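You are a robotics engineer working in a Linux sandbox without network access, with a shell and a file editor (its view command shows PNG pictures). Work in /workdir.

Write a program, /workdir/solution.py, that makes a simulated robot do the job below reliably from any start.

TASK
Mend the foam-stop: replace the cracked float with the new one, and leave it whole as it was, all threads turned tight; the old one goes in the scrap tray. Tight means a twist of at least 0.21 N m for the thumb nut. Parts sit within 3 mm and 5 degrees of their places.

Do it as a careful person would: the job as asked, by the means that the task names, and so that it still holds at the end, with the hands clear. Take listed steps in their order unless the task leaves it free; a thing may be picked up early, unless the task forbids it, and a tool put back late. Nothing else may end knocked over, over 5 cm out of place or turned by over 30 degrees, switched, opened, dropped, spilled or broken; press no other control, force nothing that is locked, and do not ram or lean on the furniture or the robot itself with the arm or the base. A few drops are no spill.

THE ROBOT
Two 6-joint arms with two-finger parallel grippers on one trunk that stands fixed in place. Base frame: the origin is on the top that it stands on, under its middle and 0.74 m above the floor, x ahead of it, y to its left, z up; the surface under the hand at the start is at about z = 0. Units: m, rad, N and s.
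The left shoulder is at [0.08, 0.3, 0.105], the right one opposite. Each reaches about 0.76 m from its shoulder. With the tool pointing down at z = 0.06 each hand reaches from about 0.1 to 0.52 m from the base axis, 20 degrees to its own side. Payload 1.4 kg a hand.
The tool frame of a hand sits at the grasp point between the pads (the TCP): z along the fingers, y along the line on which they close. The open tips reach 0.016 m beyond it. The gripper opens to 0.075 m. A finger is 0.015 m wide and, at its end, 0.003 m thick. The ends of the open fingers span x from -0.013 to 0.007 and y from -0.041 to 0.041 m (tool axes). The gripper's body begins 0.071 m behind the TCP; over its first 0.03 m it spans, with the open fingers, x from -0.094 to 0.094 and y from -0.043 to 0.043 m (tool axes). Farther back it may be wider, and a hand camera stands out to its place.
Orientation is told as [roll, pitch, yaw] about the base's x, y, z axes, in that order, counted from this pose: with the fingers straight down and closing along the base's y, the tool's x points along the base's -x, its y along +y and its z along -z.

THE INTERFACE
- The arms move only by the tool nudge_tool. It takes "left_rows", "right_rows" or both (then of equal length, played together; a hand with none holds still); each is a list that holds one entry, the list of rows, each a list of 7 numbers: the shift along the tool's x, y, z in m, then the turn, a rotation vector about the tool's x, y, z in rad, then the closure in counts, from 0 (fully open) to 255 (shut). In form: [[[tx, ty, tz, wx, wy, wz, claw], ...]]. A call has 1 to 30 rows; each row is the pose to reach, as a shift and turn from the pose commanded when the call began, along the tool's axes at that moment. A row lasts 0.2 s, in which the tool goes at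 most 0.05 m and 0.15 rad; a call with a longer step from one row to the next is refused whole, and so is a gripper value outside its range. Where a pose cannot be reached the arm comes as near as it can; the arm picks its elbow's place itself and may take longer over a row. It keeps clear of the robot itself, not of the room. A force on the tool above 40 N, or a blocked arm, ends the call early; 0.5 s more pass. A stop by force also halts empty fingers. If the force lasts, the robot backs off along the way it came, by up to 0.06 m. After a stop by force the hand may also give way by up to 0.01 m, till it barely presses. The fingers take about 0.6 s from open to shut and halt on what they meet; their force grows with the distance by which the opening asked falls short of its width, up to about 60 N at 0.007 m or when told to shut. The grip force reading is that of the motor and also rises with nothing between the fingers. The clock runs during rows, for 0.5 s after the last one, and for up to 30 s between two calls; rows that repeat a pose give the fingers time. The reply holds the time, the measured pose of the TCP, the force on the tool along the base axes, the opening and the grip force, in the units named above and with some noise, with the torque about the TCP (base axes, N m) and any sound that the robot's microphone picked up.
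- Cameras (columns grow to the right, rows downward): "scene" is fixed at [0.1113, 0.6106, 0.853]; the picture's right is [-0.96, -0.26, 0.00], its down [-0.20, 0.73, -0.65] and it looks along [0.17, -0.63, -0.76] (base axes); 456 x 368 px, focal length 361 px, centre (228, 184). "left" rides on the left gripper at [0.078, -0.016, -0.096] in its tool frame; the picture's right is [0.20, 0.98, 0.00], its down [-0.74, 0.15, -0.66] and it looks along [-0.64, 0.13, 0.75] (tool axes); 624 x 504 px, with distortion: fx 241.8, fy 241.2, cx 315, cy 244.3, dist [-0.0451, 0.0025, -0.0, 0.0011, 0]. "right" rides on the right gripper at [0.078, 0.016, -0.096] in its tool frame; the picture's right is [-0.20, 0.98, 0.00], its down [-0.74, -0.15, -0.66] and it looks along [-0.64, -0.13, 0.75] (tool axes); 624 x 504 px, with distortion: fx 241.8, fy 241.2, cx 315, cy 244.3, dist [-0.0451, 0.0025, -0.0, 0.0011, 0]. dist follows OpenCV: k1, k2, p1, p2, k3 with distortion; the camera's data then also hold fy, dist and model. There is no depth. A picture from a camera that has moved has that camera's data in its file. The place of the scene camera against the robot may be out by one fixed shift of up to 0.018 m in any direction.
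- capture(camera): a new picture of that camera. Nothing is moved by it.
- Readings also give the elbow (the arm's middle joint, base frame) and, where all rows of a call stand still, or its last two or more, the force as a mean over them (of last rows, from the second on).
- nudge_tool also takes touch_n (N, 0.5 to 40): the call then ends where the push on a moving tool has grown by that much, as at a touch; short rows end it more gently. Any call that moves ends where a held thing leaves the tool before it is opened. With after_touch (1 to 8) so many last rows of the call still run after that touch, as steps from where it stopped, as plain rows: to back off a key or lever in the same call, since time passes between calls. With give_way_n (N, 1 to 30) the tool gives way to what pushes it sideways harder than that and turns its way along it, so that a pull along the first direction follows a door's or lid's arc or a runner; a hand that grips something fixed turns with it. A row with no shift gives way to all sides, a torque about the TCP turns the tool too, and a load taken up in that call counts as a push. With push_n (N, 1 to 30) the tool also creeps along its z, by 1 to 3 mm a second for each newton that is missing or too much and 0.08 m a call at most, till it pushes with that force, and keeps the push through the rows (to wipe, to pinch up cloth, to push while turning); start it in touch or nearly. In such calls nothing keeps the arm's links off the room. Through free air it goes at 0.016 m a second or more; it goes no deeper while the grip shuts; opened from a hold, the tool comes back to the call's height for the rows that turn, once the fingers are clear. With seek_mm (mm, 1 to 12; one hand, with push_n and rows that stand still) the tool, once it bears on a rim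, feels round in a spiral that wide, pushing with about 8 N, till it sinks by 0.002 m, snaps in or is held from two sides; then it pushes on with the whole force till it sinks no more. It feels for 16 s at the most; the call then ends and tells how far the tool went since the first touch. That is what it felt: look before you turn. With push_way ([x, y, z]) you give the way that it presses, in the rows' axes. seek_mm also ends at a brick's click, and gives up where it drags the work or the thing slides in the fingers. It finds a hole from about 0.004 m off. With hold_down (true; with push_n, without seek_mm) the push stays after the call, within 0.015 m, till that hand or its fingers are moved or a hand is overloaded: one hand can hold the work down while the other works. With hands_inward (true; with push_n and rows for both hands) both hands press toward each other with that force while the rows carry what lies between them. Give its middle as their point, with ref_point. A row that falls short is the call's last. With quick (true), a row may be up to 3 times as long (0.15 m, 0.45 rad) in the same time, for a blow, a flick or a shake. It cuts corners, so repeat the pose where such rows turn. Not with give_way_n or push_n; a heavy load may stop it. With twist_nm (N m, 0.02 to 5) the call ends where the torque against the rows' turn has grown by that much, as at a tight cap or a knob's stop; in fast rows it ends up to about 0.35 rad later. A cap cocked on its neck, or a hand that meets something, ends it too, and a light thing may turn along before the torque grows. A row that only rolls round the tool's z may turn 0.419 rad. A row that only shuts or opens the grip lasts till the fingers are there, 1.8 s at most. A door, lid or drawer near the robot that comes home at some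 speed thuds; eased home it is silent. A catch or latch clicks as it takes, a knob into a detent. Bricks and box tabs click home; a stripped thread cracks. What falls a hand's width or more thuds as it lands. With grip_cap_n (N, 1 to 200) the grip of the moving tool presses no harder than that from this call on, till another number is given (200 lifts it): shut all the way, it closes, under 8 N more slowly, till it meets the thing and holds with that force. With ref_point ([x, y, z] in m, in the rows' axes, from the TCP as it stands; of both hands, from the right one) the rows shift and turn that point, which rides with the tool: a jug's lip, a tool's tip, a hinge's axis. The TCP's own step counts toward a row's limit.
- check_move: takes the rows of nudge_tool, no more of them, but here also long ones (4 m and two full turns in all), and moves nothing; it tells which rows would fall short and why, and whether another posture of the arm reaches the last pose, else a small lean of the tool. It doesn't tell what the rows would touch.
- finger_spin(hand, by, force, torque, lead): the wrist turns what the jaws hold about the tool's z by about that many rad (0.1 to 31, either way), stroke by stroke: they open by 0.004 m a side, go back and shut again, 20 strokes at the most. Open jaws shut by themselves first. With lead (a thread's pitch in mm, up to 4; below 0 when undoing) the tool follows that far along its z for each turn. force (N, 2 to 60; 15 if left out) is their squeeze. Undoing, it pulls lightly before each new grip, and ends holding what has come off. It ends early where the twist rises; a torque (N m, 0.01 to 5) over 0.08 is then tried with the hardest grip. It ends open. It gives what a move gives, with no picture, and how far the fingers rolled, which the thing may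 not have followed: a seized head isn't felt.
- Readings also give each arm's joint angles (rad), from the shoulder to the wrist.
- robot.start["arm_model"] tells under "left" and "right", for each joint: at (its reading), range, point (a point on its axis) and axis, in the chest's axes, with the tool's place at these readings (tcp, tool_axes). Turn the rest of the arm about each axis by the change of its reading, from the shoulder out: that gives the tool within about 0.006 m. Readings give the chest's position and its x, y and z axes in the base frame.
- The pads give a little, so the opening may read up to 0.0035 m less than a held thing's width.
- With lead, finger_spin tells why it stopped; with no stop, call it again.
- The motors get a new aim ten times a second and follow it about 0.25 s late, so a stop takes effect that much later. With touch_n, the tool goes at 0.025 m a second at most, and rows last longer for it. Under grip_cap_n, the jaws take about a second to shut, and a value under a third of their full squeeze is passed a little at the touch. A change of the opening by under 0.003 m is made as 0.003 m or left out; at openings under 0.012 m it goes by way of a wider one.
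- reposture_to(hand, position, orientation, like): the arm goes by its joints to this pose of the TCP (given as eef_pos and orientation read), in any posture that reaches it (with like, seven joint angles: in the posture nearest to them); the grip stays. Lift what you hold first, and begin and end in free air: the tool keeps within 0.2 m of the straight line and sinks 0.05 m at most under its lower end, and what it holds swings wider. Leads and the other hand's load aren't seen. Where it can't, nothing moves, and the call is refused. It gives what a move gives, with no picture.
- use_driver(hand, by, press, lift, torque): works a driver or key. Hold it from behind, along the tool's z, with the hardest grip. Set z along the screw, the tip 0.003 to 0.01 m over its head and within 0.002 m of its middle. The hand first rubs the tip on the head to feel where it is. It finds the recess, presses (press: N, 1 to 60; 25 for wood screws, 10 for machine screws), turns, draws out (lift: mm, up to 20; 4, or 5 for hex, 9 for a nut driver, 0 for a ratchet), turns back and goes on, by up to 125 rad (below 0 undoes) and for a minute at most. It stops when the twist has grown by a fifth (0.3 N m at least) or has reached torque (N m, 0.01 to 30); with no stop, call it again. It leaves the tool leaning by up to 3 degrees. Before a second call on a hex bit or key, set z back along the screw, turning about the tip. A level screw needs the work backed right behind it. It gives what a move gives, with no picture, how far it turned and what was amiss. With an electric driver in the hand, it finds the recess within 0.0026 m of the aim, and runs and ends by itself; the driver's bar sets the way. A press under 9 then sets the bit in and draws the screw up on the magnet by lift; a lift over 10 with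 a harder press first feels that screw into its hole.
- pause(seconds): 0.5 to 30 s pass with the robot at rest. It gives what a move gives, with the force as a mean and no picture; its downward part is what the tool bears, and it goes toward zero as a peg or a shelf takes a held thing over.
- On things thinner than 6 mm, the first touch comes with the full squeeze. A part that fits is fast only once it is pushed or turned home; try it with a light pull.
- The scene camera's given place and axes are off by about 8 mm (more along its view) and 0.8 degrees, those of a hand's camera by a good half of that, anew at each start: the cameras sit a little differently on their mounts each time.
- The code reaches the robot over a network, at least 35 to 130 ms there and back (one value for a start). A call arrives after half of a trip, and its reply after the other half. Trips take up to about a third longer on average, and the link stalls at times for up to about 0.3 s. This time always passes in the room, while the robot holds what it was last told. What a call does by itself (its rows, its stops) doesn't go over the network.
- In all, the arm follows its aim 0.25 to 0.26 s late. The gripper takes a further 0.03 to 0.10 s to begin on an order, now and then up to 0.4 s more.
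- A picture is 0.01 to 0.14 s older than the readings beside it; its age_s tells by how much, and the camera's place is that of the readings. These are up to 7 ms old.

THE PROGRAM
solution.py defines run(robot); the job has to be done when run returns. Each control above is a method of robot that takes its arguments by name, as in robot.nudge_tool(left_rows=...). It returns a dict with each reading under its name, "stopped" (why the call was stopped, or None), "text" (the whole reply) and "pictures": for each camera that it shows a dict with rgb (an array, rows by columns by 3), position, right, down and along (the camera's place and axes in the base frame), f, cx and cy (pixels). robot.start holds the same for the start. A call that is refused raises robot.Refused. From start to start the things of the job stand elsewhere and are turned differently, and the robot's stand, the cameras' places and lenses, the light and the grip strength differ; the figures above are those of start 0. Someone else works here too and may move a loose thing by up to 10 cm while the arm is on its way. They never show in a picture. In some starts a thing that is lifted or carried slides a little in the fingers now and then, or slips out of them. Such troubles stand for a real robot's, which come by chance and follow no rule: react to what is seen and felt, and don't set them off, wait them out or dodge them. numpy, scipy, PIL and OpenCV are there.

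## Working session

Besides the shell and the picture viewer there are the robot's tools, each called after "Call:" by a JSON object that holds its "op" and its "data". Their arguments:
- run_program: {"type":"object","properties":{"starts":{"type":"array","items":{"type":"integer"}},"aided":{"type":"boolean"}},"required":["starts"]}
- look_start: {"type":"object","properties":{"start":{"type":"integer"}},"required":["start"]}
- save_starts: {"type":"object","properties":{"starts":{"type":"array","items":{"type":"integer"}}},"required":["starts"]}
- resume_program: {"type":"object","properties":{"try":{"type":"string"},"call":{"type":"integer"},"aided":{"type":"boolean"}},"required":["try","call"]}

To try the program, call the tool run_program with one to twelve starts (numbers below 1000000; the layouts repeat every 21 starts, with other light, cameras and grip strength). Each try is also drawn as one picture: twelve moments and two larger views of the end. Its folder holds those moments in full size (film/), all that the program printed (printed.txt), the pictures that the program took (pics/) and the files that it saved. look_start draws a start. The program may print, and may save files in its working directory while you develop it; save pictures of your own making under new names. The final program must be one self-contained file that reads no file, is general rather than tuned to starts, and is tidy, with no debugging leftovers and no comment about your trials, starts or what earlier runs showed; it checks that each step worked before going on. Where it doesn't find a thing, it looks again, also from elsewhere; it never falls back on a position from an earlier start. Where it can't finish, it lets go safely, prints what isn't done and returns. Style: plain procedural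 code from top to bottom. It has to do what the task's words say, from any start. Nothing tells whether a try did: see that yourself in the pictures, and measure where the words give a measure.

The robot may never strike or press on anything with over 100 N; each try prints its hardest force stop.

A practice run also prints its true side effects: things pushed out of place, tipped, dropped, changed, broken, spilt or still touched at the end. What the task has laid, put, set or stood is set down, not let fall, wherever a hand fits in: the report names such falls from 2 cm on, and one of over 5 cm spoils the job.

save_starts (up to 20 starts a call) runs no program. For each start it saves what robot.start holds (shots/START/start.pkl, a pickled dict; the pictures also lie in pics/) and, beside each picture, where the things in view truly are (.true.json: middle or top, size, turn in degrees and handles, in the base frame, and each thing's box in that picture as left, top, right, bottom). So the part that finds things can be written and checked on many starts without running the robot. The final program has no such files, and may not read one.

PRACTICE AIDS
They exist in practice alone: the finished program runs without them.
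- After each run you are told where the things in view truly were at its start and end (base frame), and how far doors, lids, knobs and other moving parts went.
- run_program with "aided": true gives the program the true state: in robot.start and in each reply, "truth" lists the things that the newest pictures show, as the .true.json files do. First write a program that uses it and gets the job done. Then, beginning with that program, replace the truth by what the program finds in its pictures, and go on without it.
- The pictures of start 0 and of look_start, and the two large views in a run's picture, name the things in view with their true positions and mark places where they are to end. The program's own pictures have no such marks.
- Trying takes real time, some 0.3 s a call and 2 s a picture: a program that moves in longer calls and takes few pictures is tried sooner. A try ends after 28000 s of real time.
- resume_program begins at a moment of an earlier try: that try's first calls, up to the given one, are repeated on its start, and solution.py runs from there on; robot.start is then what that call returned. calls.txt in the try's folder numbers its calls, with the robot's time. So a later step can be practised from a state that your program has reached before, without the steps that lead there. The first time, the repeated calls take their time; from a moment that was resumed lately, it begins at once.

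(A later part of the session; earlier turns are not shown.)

```bash
cd /workdir/dev; cat p5_job.py
```

```text
from p4_parts import *
# ---- cut

CARRY = ROD_TOP + 0.012
PAD = 0.005
ROOM = 0.026
NUT_SEAT = 0.148
THREAD_TURNS = 6.0
STROKE = 1.9
LEAST_TWIST = 0.21
WANTED_TWIST = 0.36
OTHER = {"left": "right", "right": "left"}
INNER = {"left": 0.33, "right": 0.23}
BETWEEN_HANDS = np.array([0.3, 0.03, 0.0])

# Views that calibrate an arm on the foam-stop: height, tilt, distance back and roll of the hand.
VIEWS = {"right": [(0.21, 22, 0.05, 0), (0.15, 30, 0.08, 0), (0.14, 8, 0.07, -30), (0.2, 15, 0.03, 40),
                   (0.195, 10, 0, -40), (0.195, 10, 0, 0)],
         "left": [(0.19, 15, 0.15, 0), (0.15, 30, 0.11, 25), (0.15, 30, 0.11, -25)]}

# Places from which a hand looks over the table: heading and reach.
LOOKOUTS = {"right": [(h, 0.18) for h in (95, 60, 20, -20, -60, -100)] + [(h, 0.29) for h in (65, 10, -30, -70)],
            "left": [(h, 0.19) for h in (-95, -60, -20, 20, 60)] + [(h, 0.29) for h in (-45, -5, 35)]}

# Points all over the gripper's body, its camera and the wrist, in the tool's frame.
PALM = np.concatenate([box(np.linspace(x0, x1, 2 + (x1 - x0) // 17), np.linspace(-y, y, 2 + y // 9), [z])
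                       for z, x0, x1, y in [(-64, -94, 30, 45), (-70, -25, 20, 70), (-85, 30, 70, 45),
                                            (-110, -94, 102, 45), (-160, -90, 0, 40), (-210, -90, 0, 40)]])


class Lost(Exception):
    """The part in hand has left the fingers."""


def check_held(job, hand):
    if job.held[hand] and abs(job.reply[hand + "_opening"] - job.held[hand][0].width) > 0.005:
        state(job, hand, "LOST " + job.held[hand][0].name)
        extra(job)
        raise Lost


def hand_points(opening):
    o = min(opening, 0.075) * 500
    return np.concatenate([PALM] + [box([x0, x1], [-o - y, -o, o, o + y], [z])
                                    for z, x0, x1, y in [(16, -9, 6, 3), (-8, -14, 7, 8), (-35, -19, 12, 18)]])


def posts(job, skip=None):
    """Upright cylinders round the foam-stop and the parts on the table: x, y, radius and top."""
    U = unit_pose(job)
    found = [(U[:3, 3], 0.032, 0.05), (U[:3, 3], 0.016, ROD_TOP)]
    found += [(place(U, [0, y, 0]), 0.012, 0.032) for y in (-0.055, -0.04, 0.04, 0.055)]
    for part in job.parts:
        if part.mounted:
            found.append((U[:3, 3], part.radius, part.seat + part.height))
        elif part.pose is not None and part is not skip:
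            top = place(part.pose, part.solid)[:, 2].max()
            found += [(place(part.pose, k * part.height * UP), part.radius, top) for k in (0.2, 0.5, 0.8)]
    return np.array([[p[0], p[1], r, top] for p, r, top in found])


def walls_near(job, p):
    return job.walls[np.linalg.norm(job.walls[:, :2] - p[:2], axis=1) < 0.2]


def clearance(P, things):
    """How far the points stay from the cylinders."""
    aside = np.linalg.norm(P[:, None, :2] - things[:, :2], axis=2) - things[:, 2]
    return np.maximum(aside, P[:, 2:] - things[:, 3]).min(initial=1.0)


def lift_over(P, things):
    """How much higher the points have to be to pass over the cylinders."""
    near = np.linalg.norm(P[:, None, :2] - things[:, :2], axis=2) < things[:, 2] + 0.02
    return (things[:, 3] + 0.012 - P[:, 2:])[near].max(initial=-1.0)


def leaned(job, hand, T):
    """The pose, leaned away from the arm's foot as far as the wrist needs to reach it."""
    across = unit(np.cross(T[:3, 3] - foot_of(job, hand), UP))
    for lean in np.arange(0, 50, 2) * DEG:
        L = frame(T[:3, 3], rot(across * lean) @ T[:3, :3])
        if reachable(job, hand, frame(0.001 * UP) @ L):
            return L
    return T


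def raised(T, z):
    return frame([0, 0, z - T[2, 3]]) @ T


def polar(job, hand, heading, reach, z=0.0):
    return foot_of(job, hand) + [reach * np.cos(heading), reach * np.sin(heading), z]


def wrap(angle, whole=2 * np.pi):
    return (angle + whole / 2) % whole - whole / 2


def through(job, hand, stops, pace):
    return [T for start, goal in zip(stops, stops[1:]) for T in path(job, hand, start, goal, pace)]


def safe_heights(job, hand, way):
    """For each pose the height at which the hand and its load pass over the things on the table, and by how much
    that is too low for the walls. The right hand carries a part as low as it can."""
    held, things, heights, short = job.held[hand], posts(job), [], 0.0
    low = held and hand == "right"
    X = np.r_[hand_points(held[0].width), place(held[1], held[0].solid[::4])] if held else hand_points(0.075)
    for T in way:
        P = place(T, X)
        lift = max((0.025 if low else 0.112) - P[:, 2].min(), lift_over(P, things), -1.0 if low else 0.0)
        wall = lift_over(P[::3], walls_near(job, T[:3, 3]))
        heights.append(T[2, 3] + max(lift, min(wall, 0.2 - T[2, 3])))
        short = max(short, wall - lift)
    heights = np.max([heights, heights[1:] + heights[-1:], heights[:1] + heights[:-1]], 0)
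    return np.minimum(np.maximum.accumulate(heights), np.maximum.accumulate(heights[::-1])[::-1]), short


def route(job, hand, goal):
    """Poses that lead over everything on the table to the goal, nearer to the arm's foot where a wall is in the way."""
    here, foot = tool(job, hand), foot_of(job, hand)
    inner = [frame(unit(foot - T[:3, 3] * [1, 1, 0]) * max(0.0, reach_of(job, hand, T[:3, 3]) - INNER[hand])) @ T
             for T in (here, goal)]
    ways = [[here] + through(job, hand, stops, 0.02) for stops in ([here, goal], [here, *inner, goal])]
    direct, round_about = (safe_heights(job, hand, way) for way in ways)
    way, heights = (ways[1], round_about[0]) if direct[1] > round_about[1] + 0.02 else (ways[0], direct[0])
    stops = [here]
    for T in [raised(T, z) for T, z in zip(way, heights) if len(ways[0]) > 2]:
        if np.linalg.norm(gap(stops[-1], T) * [1, 1, 1, 0.1, 0.1, 0.1]) > 0.004:
            stops.append(T)
    return through(job, hand, [here] + [leaned(job, hand, T) for T in through(job, hand, stops + [goal], 0.026)], 0.035)


def arrived(job, hand, goal):
    check_held(job, hand)
    return np.linalg.norm(gap(tool(job, hand), goal)[:3]) < 0.012


def go(job, hand, goal, **options):
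    """Moves straight through free air and makes sure that the hand got there with what it holds."""
    for _ in range(3):
        move(job, hand, leaned(job, hand, goal), **options)
        if arrived(job, hand, goal):
            return
        state(job, hand, "SHORT of %s" % (goal[:3, 3] * 1000))
        extra(job)
    raise GiveUp("the %s hand can't get to where it has to go" % hand)


def travel(job, hand, goal, claw=None):
    """Goes over the things on the table to the goal."""
    work_with(job, hand)
    for _ in range(3):
        poses = route(job, hand, goal)
        for first in range(0, len(poses), 28):
            send(job, hand, rows_to(job, hand, poses[first:first + 28], claw))
            last = poses[:first + 28][-1]
            if not arrived(job, hand, last) or np.linalg.norm(gap(tool(job, hand), last)[3:]) > 0.025:
                break
        if arrived(job, hand, goal):
            return
        state(job, hand, "TRAVEL SHORT of %s" % (goal[:3, 3] * 1000))
        extra(job)
    raise GiveUp("the %s hand can't get to where it has to go" % hand)


def park(job, hand):
    travel(job, hand, facing(job, hand, polar(job, hand, -0.6 if hand == "right" else 0.0, 0.24, 0.2), 18 * DEG))


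def work_with(job, hand):
    """Takes the other hand out of the way."""
    if job.busy != hand:
        park(job, job.busy)
        job.busy = hand


def feel(job, hand, goal, near=0.003):
    """Goes up or down gently till the hand is near the goal or is held back; returns the height still to go."""
    for _ in range(5):
        before = tool(job, hand)[2, 3]
        move(job, hand, goal, pace=0.005, touch_n=6)
        state(job, hand, "feel %.1f" % (goal[2, 3] * 1000))
        check_held(job, hand)
        now = tool(job, hand)[2, 3]
        if abs(goal[2, 3] - now) < near or abs(now - before) < 0.003:
            break
    return abs(goal[2, 3] - now)


def survey(job, hand):
    view = look(job, hand)
    map_walls(job, view)
    return view


def lookout_pose(job, hand, heading, reach):
    return facing(job, hand, polar(job, hand, heading * DEG, reach, 0.21), 16 * DEG)


def lookout(job, hand, heading, reach):
    travel(job, hand, lookout_pose(job, hand, heading, reach))
    return survey(job, hand)


def find_unit(job):
    """Looks round for the foam-stop with the right hand's camera."""
    for heading, reach in [(25, 0.19), (50, 0.19), (0, 0.19), (35, 0.15), (-30, 0.19), (30, 0.25), (-60, 0.19)]:
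        go(job, "right", lookout_pose(job, "right", heading, reach))
        view = look(job, "right")
        sight_fingers(job, view)
        T = guess_unit(job, view)
        if T is not None:
            U = view["camera"] @ T
            job.unit = frame([U[0, 3], U[1, 3], 0], rot([0, 0, np.arctan2(U[1, 0], U[0, 0])]))
            if sight(job, view, "unit", WHOLE, start=T):
                return
    raise GiveUp("the foam-stop wasn't found")


def learn_arm(job, hand):
    """Looks at the foam-stop from several sides to learn where this hand truly is."""
    good, job.busy = 0, hand
    for z, tilt, back, roll in VIEWS[hand] * 2:
        go(job, hand, facing(job, hand, unit_pose(job)[:3, 3] + z * UP, tilt * DEG, back, roll=roll * DEG))
        view = look(job, hand)
        sight_fingers(job, view)
        good += sight(job, view, "unit", WHOLE, least=60) is not None
        if good == len(VIEWS[hand]):
            break
    log(hand, 'unit', unit_pose(job)[:3, 3] * 1000, 'dq', job.fix[SLOT[hand]][:6] / DEG, 'cam', job.fix[SLOT[hand]][6:9] * 1000)
    if good < 3:
        raise GiveUp("the %s hand's camera can't make out the foam-stop" % hand)
    for view in job.views:
        map_walls(job, view)


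def search(job, part, near, views=()):
    """Looks for a part on the table, in the given pictures and then from the lookouts that are nearest to a place."""
    def distance(lookout):
        hand, heading, reach = lookout
        return np.linalg.norm(polar(job, hand, heading * DEG, reach + 0.06) - near) + 0.15 * (hand != job.busy)
    lookouts = sorted([(hand, *where) for hand in LOOKOUTS for where in LOOKOUTS[hand]], key=distance)
    for view in list(views) + lookouts:
        P = spot_part(job, view if isinstance(view, dict) else lookout(job, *view), part)
        if P is not None:
            part.pose = P
            log("  found", part.name, lie_of(part, P)[0] * 1000, np.array(lie_of(part, P)[1:]) / DEG)
            tr(job, part)
            return True
    return False


def find_part(job, part, near, views=()):
    if not search(job, part, near, views):
        raise GiveUp("the %s wasn't found" % part.name)


def find_tray(job):
    for heading, reach in [(0, 0.24), (-25, 0.26), (25, 0.26), (0, 0.32), (50, 0.26), (0, 0.18), (-45, 0.2)]:
        view = lookout(job, "left", heading, reach)
        job.tray = spot_tray(job, view)
        if job.tray is not None:
            return view
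    raise GiveUp("the scrap tray wasn't found")


def upright(job, hand, p):
    """Pose of an upright part at p, with its x along the hand's heading."""
    return frame(p, rot([0, 0, heading_to(job, hand, p)]))


def grip_pose(part, P, heading, tilt, depth=PAD, turning=False):
    """Tool pose that has the part at pose P between its pads, this far beyond the TCP."""
    return aim(place(P, part.grips[int(turning)] * UP), heading, tilt) @ frame(-depth * UP)


def holding(job, hand, P):
    """Tool pose at which the part in the hand has pose P."""
    return P @ inv(job.held[hand][1])


def carrying(job, hand, p):
    return holding(job, hand, upright(job, hand, p))


def held_pose(job, hand):
    return tool(job, hand) @ job.held[hand][1]


def held_tip(job, hand):
    """The quarter turns from upright that the part in the hand is nearest to, as an angle."""
    P = held_pose(job, hand)
    return np.round(np.arctan2(-P[2, 0], P[2, 2]) / (np.pi / 2)) * np.pi / 2


def take_hold(job, hand, part, P):
    """Notes that the fingers hold the part that has pose P."""
    G = inv(tool(job, hand)) @ P
    G[1, 3] = 0
    job.held[hand], part.pose, part.mounted = (part, G, G), None, False


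def grasp(job, hand, part, P):
    """Shuts the fingers on a part that has pose P; tells whether they hold it."""
    opening = set_claw(job, hand, 255, grip_cap_n=25)
    state(job, hand, "shut on " + part.name)
    if abs(opening - part.width) > 0.004:
        open_to(job, hand, part.width + ROOM)
        return False
    take_hold(job, hand, part, P)
    return True


def release(job, hand):
    part, job.held[hand] = job.held[hand][0], None
    open_to(job, hand, part.width + 0.018)


def can_visit(job, hand, T):
    """Whether the hand can come down to a pose on the table, with a little to spare, without running into its arm."""
    inward = frame(unit(foot_of(job, hand) - T[:3, 3] * [1, 1, 0]) * 0.008)
    if not all(reachable(job, hand, shift @ T) for shift in (frame(0.012 * UP), inward)):
        return False
    above = path(job, hand, tool(job, hand), raised(T, max(0.13, T[2, 3])), 0.1)
    poses = [leaned(job, hand, pose) for pose in above[::-3][::-1] + [frame(0.04 * UP) @ T]] + [inward @ T]
    reply = job.robot.check_move(**{hand + "_rows": [rows_to(job, hand, poses)]})
    log("     check", T[:3, 3] * 1000, T[:3, 2], len(poses), reply["text"][:200])
    return not reply.get(hand + " hand would fall short")


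def over_table(T):
    """How far the fingertips and the gripper's body stay above the table."""
    heights = place(T, hand_points(0.05))[:, 2]
    return min(heights[len(PALM):].min(), heights[:len(PALM)].min() - 0.003)


def ways_to_take(job, hand, part, wanted):
    """Cost, heading, tip and tilt for each way to take a part from the table, and the tip that the part is to
    get. wanted tells that this is the hand which is to have it; the right hand has to have it upright."""
    p, heading, tip = lie_of(part, part.pose)
    radial = heading_to(job, hand, p)
    if is_level(tip):
        sides = [(radial + turn, sign * tip) for turn in np.arange(-120, 121, 15) * DEG for sign in (1, -1)[:1 + (tip > 1)]]
    else:
        sides = [(heading, tip), (heading + np.pi, -tip)] + [(heading, -tip), (heading + np.pi, tip)] * (len(part.tips) == 2)
    for heading, tip in sides:
        turn = abs(wrap(heading - radial))
        if turn > 125 * DEG:
            continue
        if wanted and hand == "right" and tip == 0:
            yield turn, heading, tip, part.tilt, None
        elif wanted and hand == "right":
            after = np.sign(tip) * np.pi / 2 * (abs(tip) > 2)
            for tilt in np.arange(-52, 61, 4) * DEG:
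                if -52 * DEG <= tilt + tip - after <= 60 * DEG:
                    yield 3 + 0.3 * turn + 0.3 * max(abs(tilt), abs(tilt + tip - after)), heading, tip, tilt, after
        for tilt in np.array([10, 0, 25, -15, 40]) * DEG:
            yield 6 + 0.5 * turn + 2 * abs(tilt - 8 * DEG), heading, tip, tilt, None if wanted and hand == "left" else tip
< truncated lines 361-429 >
...rt.width + ROOM), [spot_of(o) for o in job.parts if o.pose is not None]
    taken += [p + 0.1 * unit(foot_of(job, "right") - p) for p in taken if part.height > 0.05]
    taken += [unit_pose(job)[:3, 3]]
    spots = [polar(job, "right", h * DEG, r) for h in range(-96, 70, 3) for r in np.arange(0.235, 0.45, 0.02)]
    for p in sorted(spots, key=lambda p: np.linalg.norm(p - near)):
        if np.linalg.norm(p - taken, axis=1).min() < 0.1 or clearance(p[None], job.walls) < 0.05:
            continue
        for turn in (0, 45, -45, 90, -90) if is_level(tip) else (90, -90, 60, -60, 0):
            P = resting(part, p, heading_to(job, hand, p) + turn * DEG, tip)
            T = holding(job, hand, P)
            if clearance(place(T, X), np.r_[things, walls_near(job, p)]) > 0.012 and can_visit(job, hand, T):
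                yield P
                break


def set_down(job, hand, P):
    """Lowers the held part to pose P, till the surface takes it, and lets go."""
    part = job.held[hand][0]
    go(job, hand, frame(0.012 * UP) @ holding(job, hand, P), pace=0.015)
    if feel(job, hand, frame(-0.004 * UP) @ holding(job, hand, P), 0.0055) > 0.013:
        return False
    part.pose = resting(part, *lie_of(part, held_pose(job, hand)))
    release(job, hand)
    go(job, hand, frame(0.04 * UP) @ tool(job, hand), pace=0.015)
    return True


def put_down(job, hand, tip, near):
    """Sets the held part on a bare place of the table and sees where it stays."""
    part, blocked = job.held[hand][0], []
    for P in free_places(job, hand, tip, near):
        p = lie_of(part, P)[0]
        if any(np.linalg.norm(p - other) < 0.05 for other in blocked):
            continue
        log("t=%.0f" % job.reply["t"], "PUT", part.name, p * 1000, "z", holding(job, hand, P)[:3, 2])
        travel(job, hand, frame(0.04 * UP) @ holding(job, hand, P))
        view = survey(job, hand)
        if (len(blocked) > 2 or is_bare(job, view, p, 0.045)) and set_down(job, hand, P):
            find_part(job, part, p, [survey(job, hand)])
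            return
        blocked.append(p)
    raise GiveUp("there is no free place for the %s" % part.name)


def over_unit(job, hand, part):
    """Brings the open hand to the foam-stop; returns that one's pose as the hand's camera shows it from there."""
    z, back = (0.195, 0.0) if hand == "right" else (0.13, 0.06)
    above = facing(job, hand, unit_pose(job)[:3, 3] + z * UP, part.tilt, back)
    travel(job, hand, above, claw=claw_for(part.width + ROOM))
    return see_unit(job, look(job, hand))


def lift_off(job, hand, G):
    """Lifts the part that the hand holds at pose G clear of the rod; tells whether it came off."""
    part = job.held[hand][0]
    if feel(job, hand, leaned(job, hand, frame((CARRY - part.seat) * UP) @ G), 0.005) < 0.009:
        tr(job, part)
        return True
    feel(job, hand, G)
    release(job, hand)
    part.mounted = True
    return False


def take_off(job, hand, part):
    """Takes a loose part off the foam-stop."""
    for _ in range(3):
        P = upright(job, hand, place(over_unit(job, hand, part), part.seat * UP))
        G = grip_pose(part, P, heading_to(job, hand, P[:3, 3]), part.tilt)
        move(job, hand, G, pace=0.012)
        settle(job, hand, G, within=0.001, tries=3)
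        if grasp(job, hand, part, P) and lift_off(job, hand, G):
            return
    raise GiveUp("the %s doesn't come off" % part.name)


def is_seated(job, part, z):
    """Whether a picture shows the part on the foam-stop with its underside at height z."""
    for tilt, back in ((20, 0.03), (30, 0.07)):
        travel(job, job.busy, facing(job, job.busy, unit_pose(job)[:3, 3] + 0.195 * UP, tilt * DEG, back))
        view = look(job, job.busy)
        P = inv(view["camera"]) @ see_unit(job, view) @ frame(z * UP)
        fit = fit_pose(view, part.shapes, P, [7e-4, 7e-4, 0.005, 0.015, 0.015, 1e-4], 8)
        dbg(view, fit, "seated " + part.name)
        log("     seated", part.name, gap(P, fit["T"])[:3] * 1000)
        tr(job, part)
        if fit["share"] > 0.45 and fit["count"] >= 20 and np.linalg.norm(gap(P, fit["T"])[:3]) < 0.003:
            return True
    return False


def thread_on(job, part):
    """Lowers the part in the right hand over the rod onto its seat and lets go."""
    hand = "right"
    mouth = 0.05 if part.name == "chamber" else ROD_TOP
    travel(job, hand, carrying(job, hand, place(unit_pose(job), CARRY * UP)))
    for miss in [(0, 0), (0, 0), (1.5, 0), (-1.5, 0), (0, 1.5), (0, -1.5), (3, 0), (-3, 0), (0, 3), (0, -3)]:
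        go(job, hand, carrying(job, hand, place(unit_pose(job), max(mouth + 0.009, 0.1) * UP)), pace=0.012)
        view = look(job, hand)
        U = see_unit(job, view)
        see_held(job, hand, view)
        tr(job, part)
        U = frame(upright(job, hand, U[:3, 3])[:3, :3] @ [*miss, 0] / 1000) @ U
        for z in ([0.012] if mouth < 0.1 else []) + [0.005, 0.002, -0.002]:
            move(job, hand, carrying(job, hand, place(U, (mouth + z) * UP)), pace=0.005, touch_n=6)
            check_held(job, hand)
            log("     off", (held_pose(job, hand)[:3, 3] - place(U, (mouth + z) * UP)) * 1000, job.reply["stopped"])
        slack = 0.012 if part.name == "new float" else 0.0062
        if feel(job, hand, carrying(job, hand, place(U, (part.seat - 0.002) * UP)), 0.0035) < slack:
            release(job, hand)
            part.mounted = True
            return
    raise GiveUp("the %s doesn't go onto the foam-stop" % part.name)


def nut_pose(job, up=0.0):
    """Tool pose round the nut's head, as upright as the arm allows."""
    p = unit_pose(job)[:3, 3] + (0.162 + up) * UP
    for tilt in np.arange(0, 10, 0.5) * DEG:
        G = facing(job, "right", p, tilt) @ frame(-PAD * UP)
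        if reachable(job, "right", frame(0.001 * UP) @ G):
            return G
    raise GiveUp("the hand can't stand upright over the thumb nut")


def rolled(job, G):
    return gap(G, tool(job, "right"))[5]


def roll_to(job, G, roll, sink=0.0, **options):
    """Rolls the right hand to this angle from pose G; returns the turns made."""
    before = rolled(job, G)
    n = max(1, int(np.ceil(abs(roll - before) / 0.41)))
    rows = [[0, 0, sink * k / n, 0, 0, (roll - before) * k / n, job.claw["right"]] for k in range(1, n + 1)]
    send(job, "right", rows, **options)
    state(job, "right", "roll %.2f..%.2f" % (before, rolled(job, G)))
    return abs(rolled(job, G) - before) / (2 * np.pi)


def regrip(job, G, roll, force):
    """Opens round the nut, rolls the wrist to this angle and grips again."""
    open_to(job, "right", 0.044)
    roll_to(job, G, roll)
    if np.linalg.norm(gap(G, tool(job, "right"))[:3]) > 0.0015:
        settle(job, "right", G @ frame(R=rot(rolled(job, G) * UP)), within=0.0012, tries=2)
    if abs(set_claw(job, "right", 255, grip_cap_n=force) - job.parts[0].width) > 0.004:
        raise GiveUp("the thumb nut isn't between the fingers")


def undo_nut(job, nut):
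    """Undoes the thumb nut till it lifts off. Near the thread's end each stroke begins a little the other way,
    so that a nut which sits askew on the first thread drops into it."""
    over_unit(job, "right", nut)
    settle(job, "right", nut_pose(job), pace=0.012, claw=claw_for(0.044))
    for _ in range(26):
        G = nut_pose(job, 0.0005 * min(job.undone, THREAD_TURNS))
        if job.undone < THREAD_TURNS - 0.9:
            regrip(job, G, STROKE, 25 if job.undone else 60)
            job.undone += max(0.1, roll_to(job, G, -STROKE, -0.0006))
            continue
        regrip(job, G, 1.0, 25)
        roll_to(job, G, STROKE)
        roll_to(job, G, -STROKE, -0.0006)
        across = tool(job, "right")[:2, 1]
        take_hold(job, "right", nut, frame(place(unit_pose(job), nut.seat * UP), rot(np.arctan2(-across[0], across[1]) * UP)))
        if lift_off(job, "right", G @ frame(R=rot(rolled(job, G) * UP))):
            return
    raise GiveUp("the thumb nut doesn't come off")


def twist(job):
    return -np.dot(job.reply["right_moment"], tool(job, "right")[:3, 2])


def tighten_nut(job):
    """Runs the thumb nut down and tightens it; returns the turns made and the twist that was felt."""
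    G, turns, idle, most = nut_pose(job), 0.0, [0.04], 0.0
    settle(job, "right", G, pace=0.012)
    while turns < 2 * THREAD_TURNS:
        regrip(job, G, -STROKE, 20)
        turns += max(0.1, roll_to(job, G, STROKE, 0.0006, twist_nm=0.12))
        if not job.reply["stopped"] and (len(idle) < 4 or twist(job) < np.median(idle) + 0.12):
            idle.append(twist(job))
            continue
        regrip(job, G, -0.8, 200)
        for _ in range(16):
            send(job, "right", [[0, 0, 0, 0, 0, 0.08, 255]] * 3)
            felt = twist(job) - max(0.0, np.median(idle))
            log("     twist %.2f at %.2f" % (felt, rolled(job, G)))
            most = max(most, felt)
            if felt > WANTED_TWIST or felt < most - 0.15:
                break
        if most > LEAST_TWIST + 0.07:
            break
    open_to(job, "right", 0.05)
    move(job, "right", G)
    return turns, most


def remove(job, part):
    """Takes a part off the foam-stop and puts it aside."""
    if part.mounted:
        undo_nut(job, part) if part.name == "thumb nut" else take_off(job, "right", part)
        put_down(job, "right", 0.0, polar(job, "right", part.aside, 0.235))


def in_tray(job, part):
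    """Whether the left hand's camera sees the part in the tray."""
    p = job.tray[:3, 3]
    view = lookout(job, "left", heading_to(job, "left", p) / DEG, min(0.36, reach_of(job, "left", p) - 0.01))
    job.tray = spot_tray(job, view)
    if job.tray is None:
        view = find_tray(job)
    return lies_in_tray(job, view, part)


def over_tray(job, tip):
    """Brings the part in the left hand over the tray; returns the pose in which it is to rest there."""
    part = job.held["left"][0]
    for _ in range(5):
        p = job.tray[:3, 3] * [1, 1, 0]
        P = resting(part, p + 0.004 * UP, heading_to(job, "left", p), tip)
        travel(job, "left", frame(0.08 * UP + 0.03 * unit(foot_of(job, "left") - p)) @ holding(job, "left", P))
        job.tray = spot_tray(job, look(job, "left"))
        if job.tray is None:
            find_tray(job)
        elif np.linalg.norm(job.tray[:2, 3] - p[:2]) < 0.02:
            return frame(job.tray[:3, 3] * [1, 1, 0] - p) @ P
    raise GiveUp("the scrap tray doesn't stay in sight")


def scrap(job, part):
    """Sets the old float into the scrap tray with the left hand."""
    for _ in range(5):
        if part.mounted:
            take_off(job, "left", part)
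        elif not job.held["left"]:
            if in_tray(job, part):
                part.pose = None
                return
            find_part(job, part, spot_of(part))
            fetch(job, "left", part)
        P = over_tray(job, held_tip(job, "left"))
        truth(job, "scrap tray")
        go(job, "left", frame(0.045 * UP) @ holding(job, "left", P))
        set_down(job, "left", P)
    raise GiveUp("the old float doesn't stay in the scrap tray")


def refit(job, part):
    """Puts a part onto the foam-stop; one that doesn't sit right is lifted and put on again."""
    if not part.mounted:
        fetch(job, "right", part)
        thread_on(job, part)
    for _ in range(2):
        if is_seated(job, part, part.seat):
            return
        log("NOT SEATED")
        take_off(job, "right", part)
        thread_on(job, part)


def fasten(job, nut):
    """Puts the thumb nut on and turns it tight; one that doesn't run down is taken off and started again."""
    for _ in range(3):
        if job.held["right"] is None and not nut.mounted:
            fetch(job, "right", nut)
        thread_on(job, nut) if job.held["right"] else over_unit(job, "right", nut)
        turns, felt = tighten_nut(job)
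        log("TWIST", felt, "turns", turns)
        if felt > LEAST_TWIST + 0.07 and (is_seated(job, nut, NUT_SEAT) or turns > THREAD_TURNS - 1):
            return
        job.undone = max(0.0, THREAD_TURNS - turns) if felt > LEAST_TWIST else THREAD_TURNS
        undo_nut(job, nut)
    raise GiveUp("the thumb nut doesn't get tight")


def recover(job, part):
    """After a part has left the fingers: finds out whether it is on the foam-stop or where it has fallen."""
    hand = job.busy
    p = held_pose(job, hand)[:3, 3] * [1, 1, 0]
    over_rod = np.linalg.norm(p - unit_pose(job)[:3, 3]) < 0.02
    job.held[hand] = None
    open_to(job, hand, 0.075)
    job.reply = job.robot.pause(seconds=2)
    if over_rod and is_seated(job, part, part.seat):
        part.mounted = True
        return
    part.pose = None if over_rod else resting(part, p)
    if part.name == "old float" and not over_rod and in_tray(job, part):
        return
    if not search(job, part, p):
        if not over_rod:
            raise GiveUp("the %s fell and wasn't found" % part.name)
        part.mounted = True


def get_ready(job):
    """Finds the foam-stop, the new float and the tray, and calibrates both arms."""
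    for hand in OTHER:
        p = tool(job, hand)[:3, 3] * [1, 1, 0]
        go(job, hand, facing(job, hand, p + 0.2 * UP, 14 * DEG), pace=0.02)
    find_unit(job)
    learn_arm(job, "right")
    views = job.views[::-1]
    park(job, "right")
    learn_arm(job, "left")
    find_tray(job)
    find_part(job, job.parts[4], unit_pose(job)[:3, 3], views)


def withdraw(job):
    """Sets down whatever a hand still holds and takes the hands away."""
    hand = job.busy
    with suppress(GiveUp, Lost, job.robot.Refused):
        if job.held[hand]:
            put_down(job, hand, held_tip(job, hand), BETWEEN_HANDS if hand == "left" else polar(job, hand, -0.5, 0.25))
    with suppress(Lost, job.robot.Refused):
        if job.held[hand]:
            feel(job, hand, raised(tool(job, hand), 0.01))
    job.held[hand] = None
    try:
        open_to(job, hand, 0.075)
        park(job, job.busy)
    except (GiveUp, job.robot.Refused):
        print("The %s hand couldn't be taken away." % job.busy)


def run(robot):
    job = new_job(robot)
    nut, cover, chamber, old, new = job.parts
    steps = [(remove, nut), (remove, cover), (remove, chamber), (scrap, old),
             (refit, new), (refit, chamber), (refit, cover), (fasten, nut)]
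    try:
        get_ready(job)
        for _ in range(len(steps) + 8):
            do, part = steps[0]
            keep(job, "%s_%s" % (do.__name__, part.name.replace(" ", "_")))
            try:
                do(job, part)
                steps.pop(0)
            except Lost:
                recover(job, part)
            if not steps:
                break
    except (GiveUp, robot.Refused) as why:
        print("Stopped: %s." % why)
        failed(job)
    withdraw(job)
    if steps:
        print("Not done: %s." % ", ".join("%s the %s" % (do.__name__, part.name) for do, part in steps))
    else:
        print("The new float is in, the thumb nut is tight and the old float is in the scrap tray.")
```

```bash
cd /workdir/dev; sed -n 355,435p p5_job.py
```

```text
            after = np.sign(tip) * np.pi / 2 * (abs(tip) > 2)
            for tilt in np.arange(-52, 61, 4) * DEG:
                if -52 * DEG <= tilt + tip - after <= 60 * DEG:
                    yield 3 + 0.3 * turn + 0.3 * max(abs(tilt), abs(tilt + tip - after)), heading, tip, tilt, after
        for tilt in np.array([10, 0, 25, -15, 40]) * DEG:
            yield 6 + 0.5 * turn + 2 * abs(tilt - 8 * DEG), heading, tip, tilt, None if wanted and hand == "left" else tip


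def choose_grip(job, hand, part, wanted):
    """The best way to take a part from the table: its pose, the tool's pose and the tip that it is to get."""
    work_with(job, hand)
    p, things, X, choices = spot_of(part), posts(job, part), hand_points(part.width + ROOM), []
    for cost, heading, tip, tilt, after in ways_to_take(job, hand, part, wanted):
        P = resting(part, p, heading, tip)
        then = resting(part, p, heading, tip if after is None else after) @ inv(P)
        for depth in np.arange(PAD, 0.0125, 0.001):
            T = grip_pose(part, P, heading, tilt, depth, turning=tip != 0)
            above = min(over_table(T), over_table(then @ T))
            if above > (0.004 if after not in (None, tip) else 0.002):
                break
        room, wall = clearance(place(T, X), things), clearance(place(T, X[::2]), walls_near(job, p))
        if above > 0 and room > -0.004:
            cost += 150 * max(0, 0.02 - room) + 1000 * max(0, -room) + 60 * np.clip(0.01 - wall, 0, 0.1)
            choices.append((cost + 200 * max(0, 0.004 - above) + 30 * depth, P, T, after))
    choices = (c for c in sorted(choices, key=lambda c: c[0]) if can_visit(job, hand, c[2]))
    return next(choices, None)


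def take_from_table(job, hand, part, P, T):
    """Takes a part that is thought to have pose P with the tool at T, after a close look; tells whether it worked."""
    travel(job, hand, frame(0.04 * UP) @ T, claw=claw_for(part.width + ROOM))
    view = survey(job, hand)
    before, seen = lie_of(part, part.pose), spot_part(job, view, part)
    if seen is None:
        log("  not seen", part.name)
        find_part(job, part, before[0])
        return False
    part.pose = seen
    p, heading, tip = lie_of(part, seen)
    log("  seen", part.name, p * 1000, heading / DEG, tip / DEG)
    tr(job, part)
    turn = 0.0 if is_level(tip) else wrap(heading - before[1], np.pi * (1 + (len(part.tips) > 2)))
    if tip != before[2] or abs(turn) > 0.3 or np.linalg.norm(p - before[0]) > 0.02:
        return False
    P, T = (frame(p, rot(turn * UP)) @ frame(-before[0]) @ pose for pose in (P, T))
    settle(job, hand, leaned(job, hand, frame(0.025 * UP) @ T), within=0.003, tries=2)
    if feel(job, hand, T) > 0.007:
        return False
    settle(job, hand, T, within=0.0015, tries=2, touch_n=6)
    return grasp(job, hand, part, P)


def fetch(job, hand, part):
    """Gets a part from the table into this hand. One that has fallen over is stood up first, and one that this
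    hand can't take is brought over by the other."""
    for _ in range(9):
        for taker in (hand, OTHER[hand]):
            choice = choose_grip(job, taker, part, taker == hand)
            if choice:
                break
        else:
            raise GiveUp("the %s is where no hand can take it" % part.name)
        _, P, T, after = choice
        log("t=%.0f" % job.reply["t"], "GRIP", taker, part.name, "cost %.1f" % choice[0], "z", T[:3, 2], "at", T[:3, 3] * 1000, "after", after)
        if take_from_table(job, taker, part, P, T):
            if after is None:
                return
            put_down(job, taker, after, polar(job, hand, part.aside, 0.25) if taker == hand else BETWEEN_HANDS)
    raise GiveUp("the %s couldn't be picked up" % part.name)


def free_places(job, hand, tip, near):
    """Poses in which the held part can be put down with this tip and taken again, the nearest to a place first."""
    part, things = job.held[hand][0], posts(job)
    X, taken = hand_points(part.width + ROOM), [spot_of(o) for o in job.parts if o.pose is not None]
    taken += [p + 0.1 * unit(foot_of(job, "right") - p) for p in taken if part.height > 0.05]
    taken += [unit_pose(job)[:3, 3]]
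    spots = [polar(job, "right", h * DEG, r) for h in range(-96, 70, 3) for r in np.arange(0.235, 0.45, 0.02)]
    for p in sorted(spots, key=lambda p: np.linalg.norm(p - near)):
        if np.linalg.norm(p - taken, axis=1).min() < 0.1 or clearance(p[None], job.walls) < 0.05:
            continue
```

```bash
cd /workdir/dev; cat p4_parts.py
```

```text
from p3_arm import *
# ---- cut

ROD_TOP = 0.162
TRAY = np.concatenate([lathe((7, 0), (9, 30), n=16) + [x, y, 0] for x in (-0.056, 0.056) for y in (-0.041, 0.041)])
CELLS = np.dstack(np.meshgrid(np.arange(0.2, 0.7, 0.01), np.arange(-0.65, 0.3, 0.01), 0.0, indexing="ij"))


def new_parts():
    """The loose parts, each with its origin under its middle; sizes in mm. tips are the angles from upright at
    which it can rest, seat is its height on the foam-stop, grips the heights on it at which the pads take it
    when it is upright and when it isn't, tilt the usual lean of the hand, width the opening that holds it and
    aside the heading of the right arm at which it is put down."""
    def part(name, colour, profile, marks, tips, seat, grips, tilt, width, aside):
        solid, (radius, height) = lathe(*profile), np.max(profile, 0) / 1000
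        shapes = [(solid, colour)] * bool(colour) + [(lathe((r, z), n=96), kind) for r, z, kind in marks]
        return SimpleNamespace(name=name, colour=colour, solid=solid, shapes=shapes, radius=radius, height=height,
                               tips=np.array(tips) * DEG, seat=seat / 1000, grips=np.array(grips) / 1000,
                               tilt=tilt * DEG, width=width / 1000, aside=aside * DEG, pose=None,
                               mounted=name != "new float")
    barrel = [(12.5, 0), (16.5, 5), (16.5, 35), (12.5, 40)]
    bores = [(4.5, 0, "bore"), (4.5, 40, "bore")]
    return [part("thumb nut", "dark", [(9, 0), (15.6, 8), (15.6, 19), (15, 20)],
                 [(3.2, 0, "bore"), (3.2, 20, "bore"), (9, 0, "rim")], [0, 180, 90, 52], 154, (15.5, 13), 9, 31, -58),
            part("cover", "blue", [(21, 0), (28, 7), (28, 21), (25.8, 23)], [(3.5, 0, "bore"), (3.5, 23, "bore")],
                 [0, 180, 90], 125, (16.5, 13), 15, 55.2, -32),
            part("chamber", None, [(26.5, 0), (26.5, 90)], [(26.7, 12, "white"), (26.7, 78, "white")],
                 [0, 90], 42, (75, 60), 25, 51.8, -5),
            part("old float", "ochre", barrel, bores, [0, 90], 50, (29, 25), 45, 32.2, -5),
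            part("new float", "red", barrel, bores, [0, 90], 50, (31, 25), 30, 32, -5)]


def resting(part, p, heading=0.0, tip=0.0):
    """Pose of a part that rests on the surface with its middle over p, tipped toward the heading."""
    R = rot([0, 0, heading]) @ rot([0, tip, 0])
    return frame(p - R[:, 2] * [1, 1, 0] * part.height / 2 - (part.solid @ R[2]).min() * UP, R)


def lie_of(part, P):
    """The place, heading and tip of the resting pose that is nearest to pose P."""
    tip = part.tips[np.argmin(np.abs(part.tips - np.arccos(np.clip(P[2, 2], -1, 1))))]
    return place(P, UP * part.height / 2) * [1, 1, 0], np.arctan2(P[1, 2], P[0, 2]), tip


def spot_of(part):
    return lie_of(part, part.pose)[0]


def is_level(tip):
    """Whether a part that is tipped so rests on one of its ends."""
    return abs(np.sin(tip)) < 0.1


def lies(part, turns):
    """Headings and tips in which a part may rest, with so many headings to a half turn."""
    half = np.arange(turns) * np.pi / turns
    whole = half if len(part.tips) == 2 else np.r_[half, half + np.pi]
    return [(heading, tip) for tip in part.tips for heading in ([0.0] if is_level(tip) else whole)]


def unit_shapes(job):
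    """The foam-stop as it now stands."""
    nut, cover, chamber = job.parts[:3]
    return WHOLE[:3 + chamber.mounted + cover.mounted + nut.mounted]


def unit_guesses(job, view):
    """Poses of the foam-stop, in the camera's frame, that put its lid and its body on two blue patches."""
    patches = [(unit(to_rays(view["pic"], middle(hull))[0]), area) for hull, area in blobs(view, "blue", 150)[:10]]
    axes = view["camera"][:3, :3].T
    for (lid, lid_area), (body, body_area) in permutations(patches, 2):
        across, guesses = unit(np.cross(lid, body)), []
        if abs(across @ axes[:, 2]) > 0.2:
            continue
        for lean in np.arange(-6, 7, 2) * DEG:
            up = rot(across * lean) @ unit(axes[:, 2] - across * (across @ axes[:, 2]))
            far = np.linalg.lstsq(np.c_[lid, -body], 0.117 * up, rcond=None)[0]
            x = unit(np.cross(axes[:, 1], up))
            T = frame(far[0] * lid - 0.14 * up, np.c_[x, np.cross(up, x), up])
            W = view["camera"] @ T
            if far.min() > 0.05 and abs(W[2, 3]) < 0.04 and reach_of(job, "right", W[:3, 3]) < 0.45:
                if 0.5 < lid_area / (seen_area(view, W, LID) + 1) < 2 and body_area > 0.3 * seen_area(view, W, BODY):
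                    guesses.append(T)
        if guesses:
            yield max(guesses, key=lambda T: best_shift(view, T, WHOLE[2:], 8)[1])


def guess_unit(job, view):
    """The foam-stop's pose in the picture of a hand that isn't calibrated yet, or None."""
    plate, fits = [WHOLE[0]] + [(X, None) for X, _ in WHOLE[1:]], []
    for T in unit_guesses(job, view):
        T = fit_pose(view, WHOLE[2:], T, [0.02, 0.02, 0.02, 0.05, 0.05, 0.01], 8)["T"]
        turned = [T @ frame(R=rot([0, 0, a])) for a in np.arange(-90, 90, 6) * DEG]
        for T in sorted(turned, key=lambda T: -best_shift(view, T, plate, 6)[1])[:3]:
            fits.append(fit_pose(view, WHOLE, T, [0.02, 0.02, 0.02, 0.05, 0.05, 0.08], 6))
    fits = [f for f in fits if f["share"] > 0.6 and f["count"] >= 100]
    dbg(view, max(fits, key=lambda f: f["count"]) if fits else {}, "guess unit")
    return max(fits, key=lambda f: f["count"])["T"] if fits else None


def see_unit(job, view):
    """The foam-stop's pose as this very picture shows it, or else as it is known."""
    held = job.held[view["shot"]["hand"]]
    if held:
        paint(view["pic"], view["tool"] @ held[1], held[0].solid, view["hidden"], 4)
    fit = sight(job, view, "unit", unit_shapes(job), least=60)
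    refresh(job, view)
    return view["camera"] @ fit["T"] if fit else unit_pose(job)


def see_held(job, hand, view):
    """Fits the held part in the hand's picture and notes how it lies in the fingers."""
    part, _, taken = job.held[hand]
    fits = [fit_pose(view, part.shapes, view["tool"] @ taken, [0.003, 0.0005, 0.004, 0.01, turn, 1e-4], 16)
            for turn in (0.015, 0.08)]
    fit = fits[int(fits[1]["share"] > fits[0]["share"] + 0.1)]
    dbg(view, fit, "held " + part.name)
    log("     in hand", [(round(f["share"], 2), gap(taken, inv(view["tool"]) @ f["T"]) * [1e3, 1e3, 1e3, 57.3, 57.3, 57.3]) for f in fits])
    if fit["share"] > 0.5 and fit["count"] >= 25:
        job.held[hand] = (part, inv(view["tool"]) @ fit["T"], taken)


def table_view(job, view):
    """The view with the foam-stop and whatever the hand holds marked as hidden, and its plate as table."""
    hidden, held = refresh(job, view)["hidden"].copy(), job.held[view["shot"]["hand"]]
    U = inv(view["camera"]) @ unit_pose(job)
    for X, _ in unit_shapes(job)[1:]:
        paint(view["pic"], U, X, hidden, 3)
    if held:
        paint(view["pic"], view["tool"] @ held[1], held[0].solid, hidden, 8)
    wood = paint(view["pic"], U, PLATE, view["maps"]["wood"].copy(), 2)
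    return dict(view, hidden=hidden, maps=dict(view["maps"], wood=wood))


def map_walls(job, view):
    """Notes where most pictures show the table covered by something large and pale, such as the leaflet,
    and takes that for a wall which leans away from the robot."""
    uv = pixels_of(view, CELLS)
    seen, tan = in_sight(table_view(job, view), uv), sample(view["maps"]["tan"], uv)
    seen &= (np.abs(place(inv(unit_pose(job)), CELLS)[..., :2]) > [0.06, 0.08]).any(2)
    if seen.any():
        job.votes = job.votes + seen * np.where(tan < 0.62 * np.percentile(tan[seen], 80), 1.0, -2.0)
    wall = cv2.morphologyEx(np.uint8(job.votes > 0), cv2.MORPH_CLOSE, np.ones((5, 5), np.uint8))
    wall = cv2.morphologyEx(wall, cv2.MORPH_OPEN, np.ones((7, 7), np.uint8)) > 0
    tops = np.minimum(0.0275 * np.cumsum(wall, 0), 0.27)
    job.walls = np.dstack([CELLS[..., :2], np.full(wall.shape, 0.01), tops])[:, ::2][wall[:, ::2]]


def is_bare(job, view, p, radius):
    """Whether the table shows nothing but its own colour round p."""
    view, grid = table_view(job, view), np.linspace(-1, 1, 21)
    uv = pixels_of(view, p + radius * np.array([[x, y, 0] for x in grid for y in grid if x * x + y * y <= 1]))
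    log("     bare", p * 1000, in_sight(view, uv).mean(), mean_of(view, "wood", uv), mean_of(view, "red", uv), mean_of(view, "ochre", uv))
    return in_sight(view, uv).mean() > 0.3 and mean_of(view, "wood", uv) > 0.95 and mean_of(view, "red", uv) < 0.3


def mean_of(view, colour, uv):
    uv = uv[in_sight(view, uv)]
    return sample(view["maps"][colour], uv[None]).mean() if len(uv) else 0.0


def fit_resting(view, part, P, search):
    """Fits a part that rests near pose P. Returns how well it fits (0: not at all) and its pose."""
    heading, tip = lie_of(part, P)[1:]
    axes = np.kron(np.eye(2), P[:3, :3].T)
    doubt = [0.008, 0.008, 0.001] + ([0.01, 0.01, 1e-4] if is_level(tip) else [0.03, 0.03, 0.25])
    fit = fit_pose(view, part.shapes, inv(view["camera"]) @ P, axes @ np.diag(doubt) ** 2 @ axes.T, search)
    F = view["camera"] @ fit["T"]
    found = resting(part, *lie_of(part, F))
    off = place(F, UP * part.height / 2) - place(found, UP * part.height / 2)
    FITS.append((fit, tip, off))
    if fit["count"] < 22 or abs(off[2]) > 0.007:
        return 0.0, None
    _, uv, n = outline(view["pic"], fit["T"], part.solid)
    inside = np.concatenate([uv + k * (uv.mean(0) - uv) for k in (0.2, 0.4, 0.6)])
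    scores = np.array([np.sqrt(len(line)) * (line.mean() - 0.4) for line in fit["lines"]])
    if part.colour:
        right = fit["share"] > 0.52 and mean_of(view, part.colour, inside) > (0.72 if part.colour == "dark" else 0.15)
    elif is_level(tip) and np.linalg.norm(fit["T"][:3, 3]) < 0.4:
        right, scores = mean_of(view, "dark", inside) < 0.55 and scores.max() > 2, np.maximum(scores, 0)
    else:
        right = mean_of(view, "dark", inside) < 0.55 and scores.min() > 0.3 and scores.sum() > 2.5
    if not right or mean_of(view, "wood", uv + 5 * n) < 0.4:
        return 0.0, None
    return scores.sum() - (len(part.tips) > 2 and not is_level(tip)), found


def blob_guesses(job, view, part):
    """Resting poses that put the part on a patch of its colour."""
    done = []
    for hull, area in sum((blobs(view, part.colour, 70, level) for level in (0.55, 0.3, 0.8)), []):
        p = at_height(view, middle(hull), part.height / 2)[0] * [1, 1, 0]
        if reach_of(job, view["shot"]["hand"], p) > 0.65 or any(np.linalg.norm(p - o) < 0.005 for o in done):
            continue
        if not 0.45 < area / (seen_area(view, resting(part, p), part.solid) + 1) < 1.6:
            continue
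        done.append(p)
        scored = []
        for heading, tip in lies(part, 6):
            z = place(resting(part, p, heading, tip), part.solid)[:, 2].mean()
            P = resting(part, at_height(view, middle(hull), z)[0] * [1, 1, 0], heading, tip)
            scored.append((best_shift(view, inv(view["camera"]) @ P, part.shapes[:1], 4)[1], tip, P))
        for tip in part.tips:
            yield from [s[2] for s in sorted(scored, key=lambda s: -s[0]) if s[1] == tip][:3]


def ring_guesses(job, view, part):
    """Resting poses in which the chamber's white rings lie on thin bright lines."""
    white, foot = view["maps"]["white"], foot_of(job, view["shot"]["hand"])
    lines = np.clip(cv2.morphologyEx(white, cv2.MORPH_TOPHAT, np.ones((7, 7), np.uint8)) - 0.15, 0, 0.4)
    lines = cv2.GaussianBlur(cv2.dilate(lines * (view["hidden"] == 0), np.ones((3, 3), np.uint8)), (0, 0), 1.5)
    grid = np.arange(-0.6, 0.6, 0.004)
    spots = foot + np.dstack(np.meshgrid(grid, grid, 0.0)).reshape(-1, 3)
    uv = pixels_of(view, spots + 0.03 * UP)
    busy = sample(cv2.blur(lines, (41, 41)), uv.reshape(len(grid), -1, 2)).ravel()
    spots = spots[in_sight(view, uv) & (reach_of(job, view["shot"]["hand"], spots) < 0.6) & (busy > 0.002)][:30000]
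    rings, found = lathe(*[(26.7, z) for z in (12, 78, 4, 22, 68, 86)], n=14), []
    for heading, tip in lies(part, 14) if len(spots) else []:
        uv = pixels_of(view, spots[:, None] + place(resting(part, np.zeros(3), heading, tip), rings))
        seen = (sample(lines, uv) * in_sight(view, uv)).reshape(len(spots), 6, -1).mean(2)
        score = seen[:, :2].mean(1) + (seen[:, :2].min(1) if tip else seen[:, 1]) - 2 * seen[:, 2:].mean(1)
        for _ in range(3 if tip else 6):
            found.append((score.max(), tip, resting(part, spots[np.argmax(score)], heading, tip)))
            score[np.linalg.norm(spots - spots[np.argmax(score)], axis=1) < 0.02] = 0
    found.sort(key=lambda f: -f[0])
    return [P for k, (score, tip, P) in enumerate(found) if score > 0.03 and (k < 10 or not tip)]


def spot_part(job, view, part):
    """The pose in which a picture shows a part resting on the table, or None."""
    view = table_view(job, view)
    FITS.clear()
    fits = [fit_resting(view, part, P, 6) for P in (blob_guesses if part.colour else ring_guesses)(job, view, part)]
    if part.pose is not None:
        score, P = fit_resting(view, part, part.pose, 14)
        fits.append((score + 0.5 * (P is not None), P))
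    dbg(view, max([f[0] for f in FITS], key=lambda f: f["share"] * np.sqrt(f["count"]), default={}), part.name)
    return max([(1.7 if part.colour == "dark" else 0.5, None)] + fits, key=lambda f: f[0])[1]


def lies_in_tray(job, view, part):
    """Whether a picture shows something of the part's size and colour within the tray's red."""
    inner = TRAY[TRAY[:, 2] > 0.01] * [0.93, 0.91, 1]
    mask = paint(view["pic"], inv(view["camera"]) @ job.tray, inner, np.zeros_like(view["hidden"])) > 0
    mask &= (view["maps"]["red"] < 0.5) & (view["maps"]["tan"] > 0.5) & (view["hidden"] == 0)
    area = cv2.morphologyEx(np.uint8(mask), cv2.MORPH_OPEN, np.ones((5, 5), np.uint8)).sum()
    log("  in tray", area, seen_area(view, job.tray, part.solid))
    return area > 0.25 * seen_area(view, job.tray, part.solid)


def spot_tray(job, view):
    """The scrap tray's pose as a picture shows it, or None."""
    view = table_view(job, view)
    for hull, area in blobs(view, "red", 800):
        centre, _, angle = cv2.minAreaRect(at_height(view, hull, 0.02)[:, :2].astype(np.float32))
        p = np.r_[centre, 0]
        if reach_of(job, "left", p) > 0.6 or not 0.4 < area / (seen_area(view, frame(p), TRAY) + 1) < 1.6:
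            continue
        fits = [fit_pose(view, [(TRAY, "red")], inv(view["camera"]) @ frame(p, rot([0, 0, (angle + a) * DEG])),
                         [0.02, 0.02, 0.003, 0.02, 0.02, 0.3], 12) for a in (0, 90, 30, 60, 120, 150)]
        fit = max(fits, key=lambda f: f["count"])
        dbg(view, fit, "tray")
        if fit["share"] > 0.5 and fit["count"] >= 40:
            return view["camera"] @ fit["T"]
    return None
```

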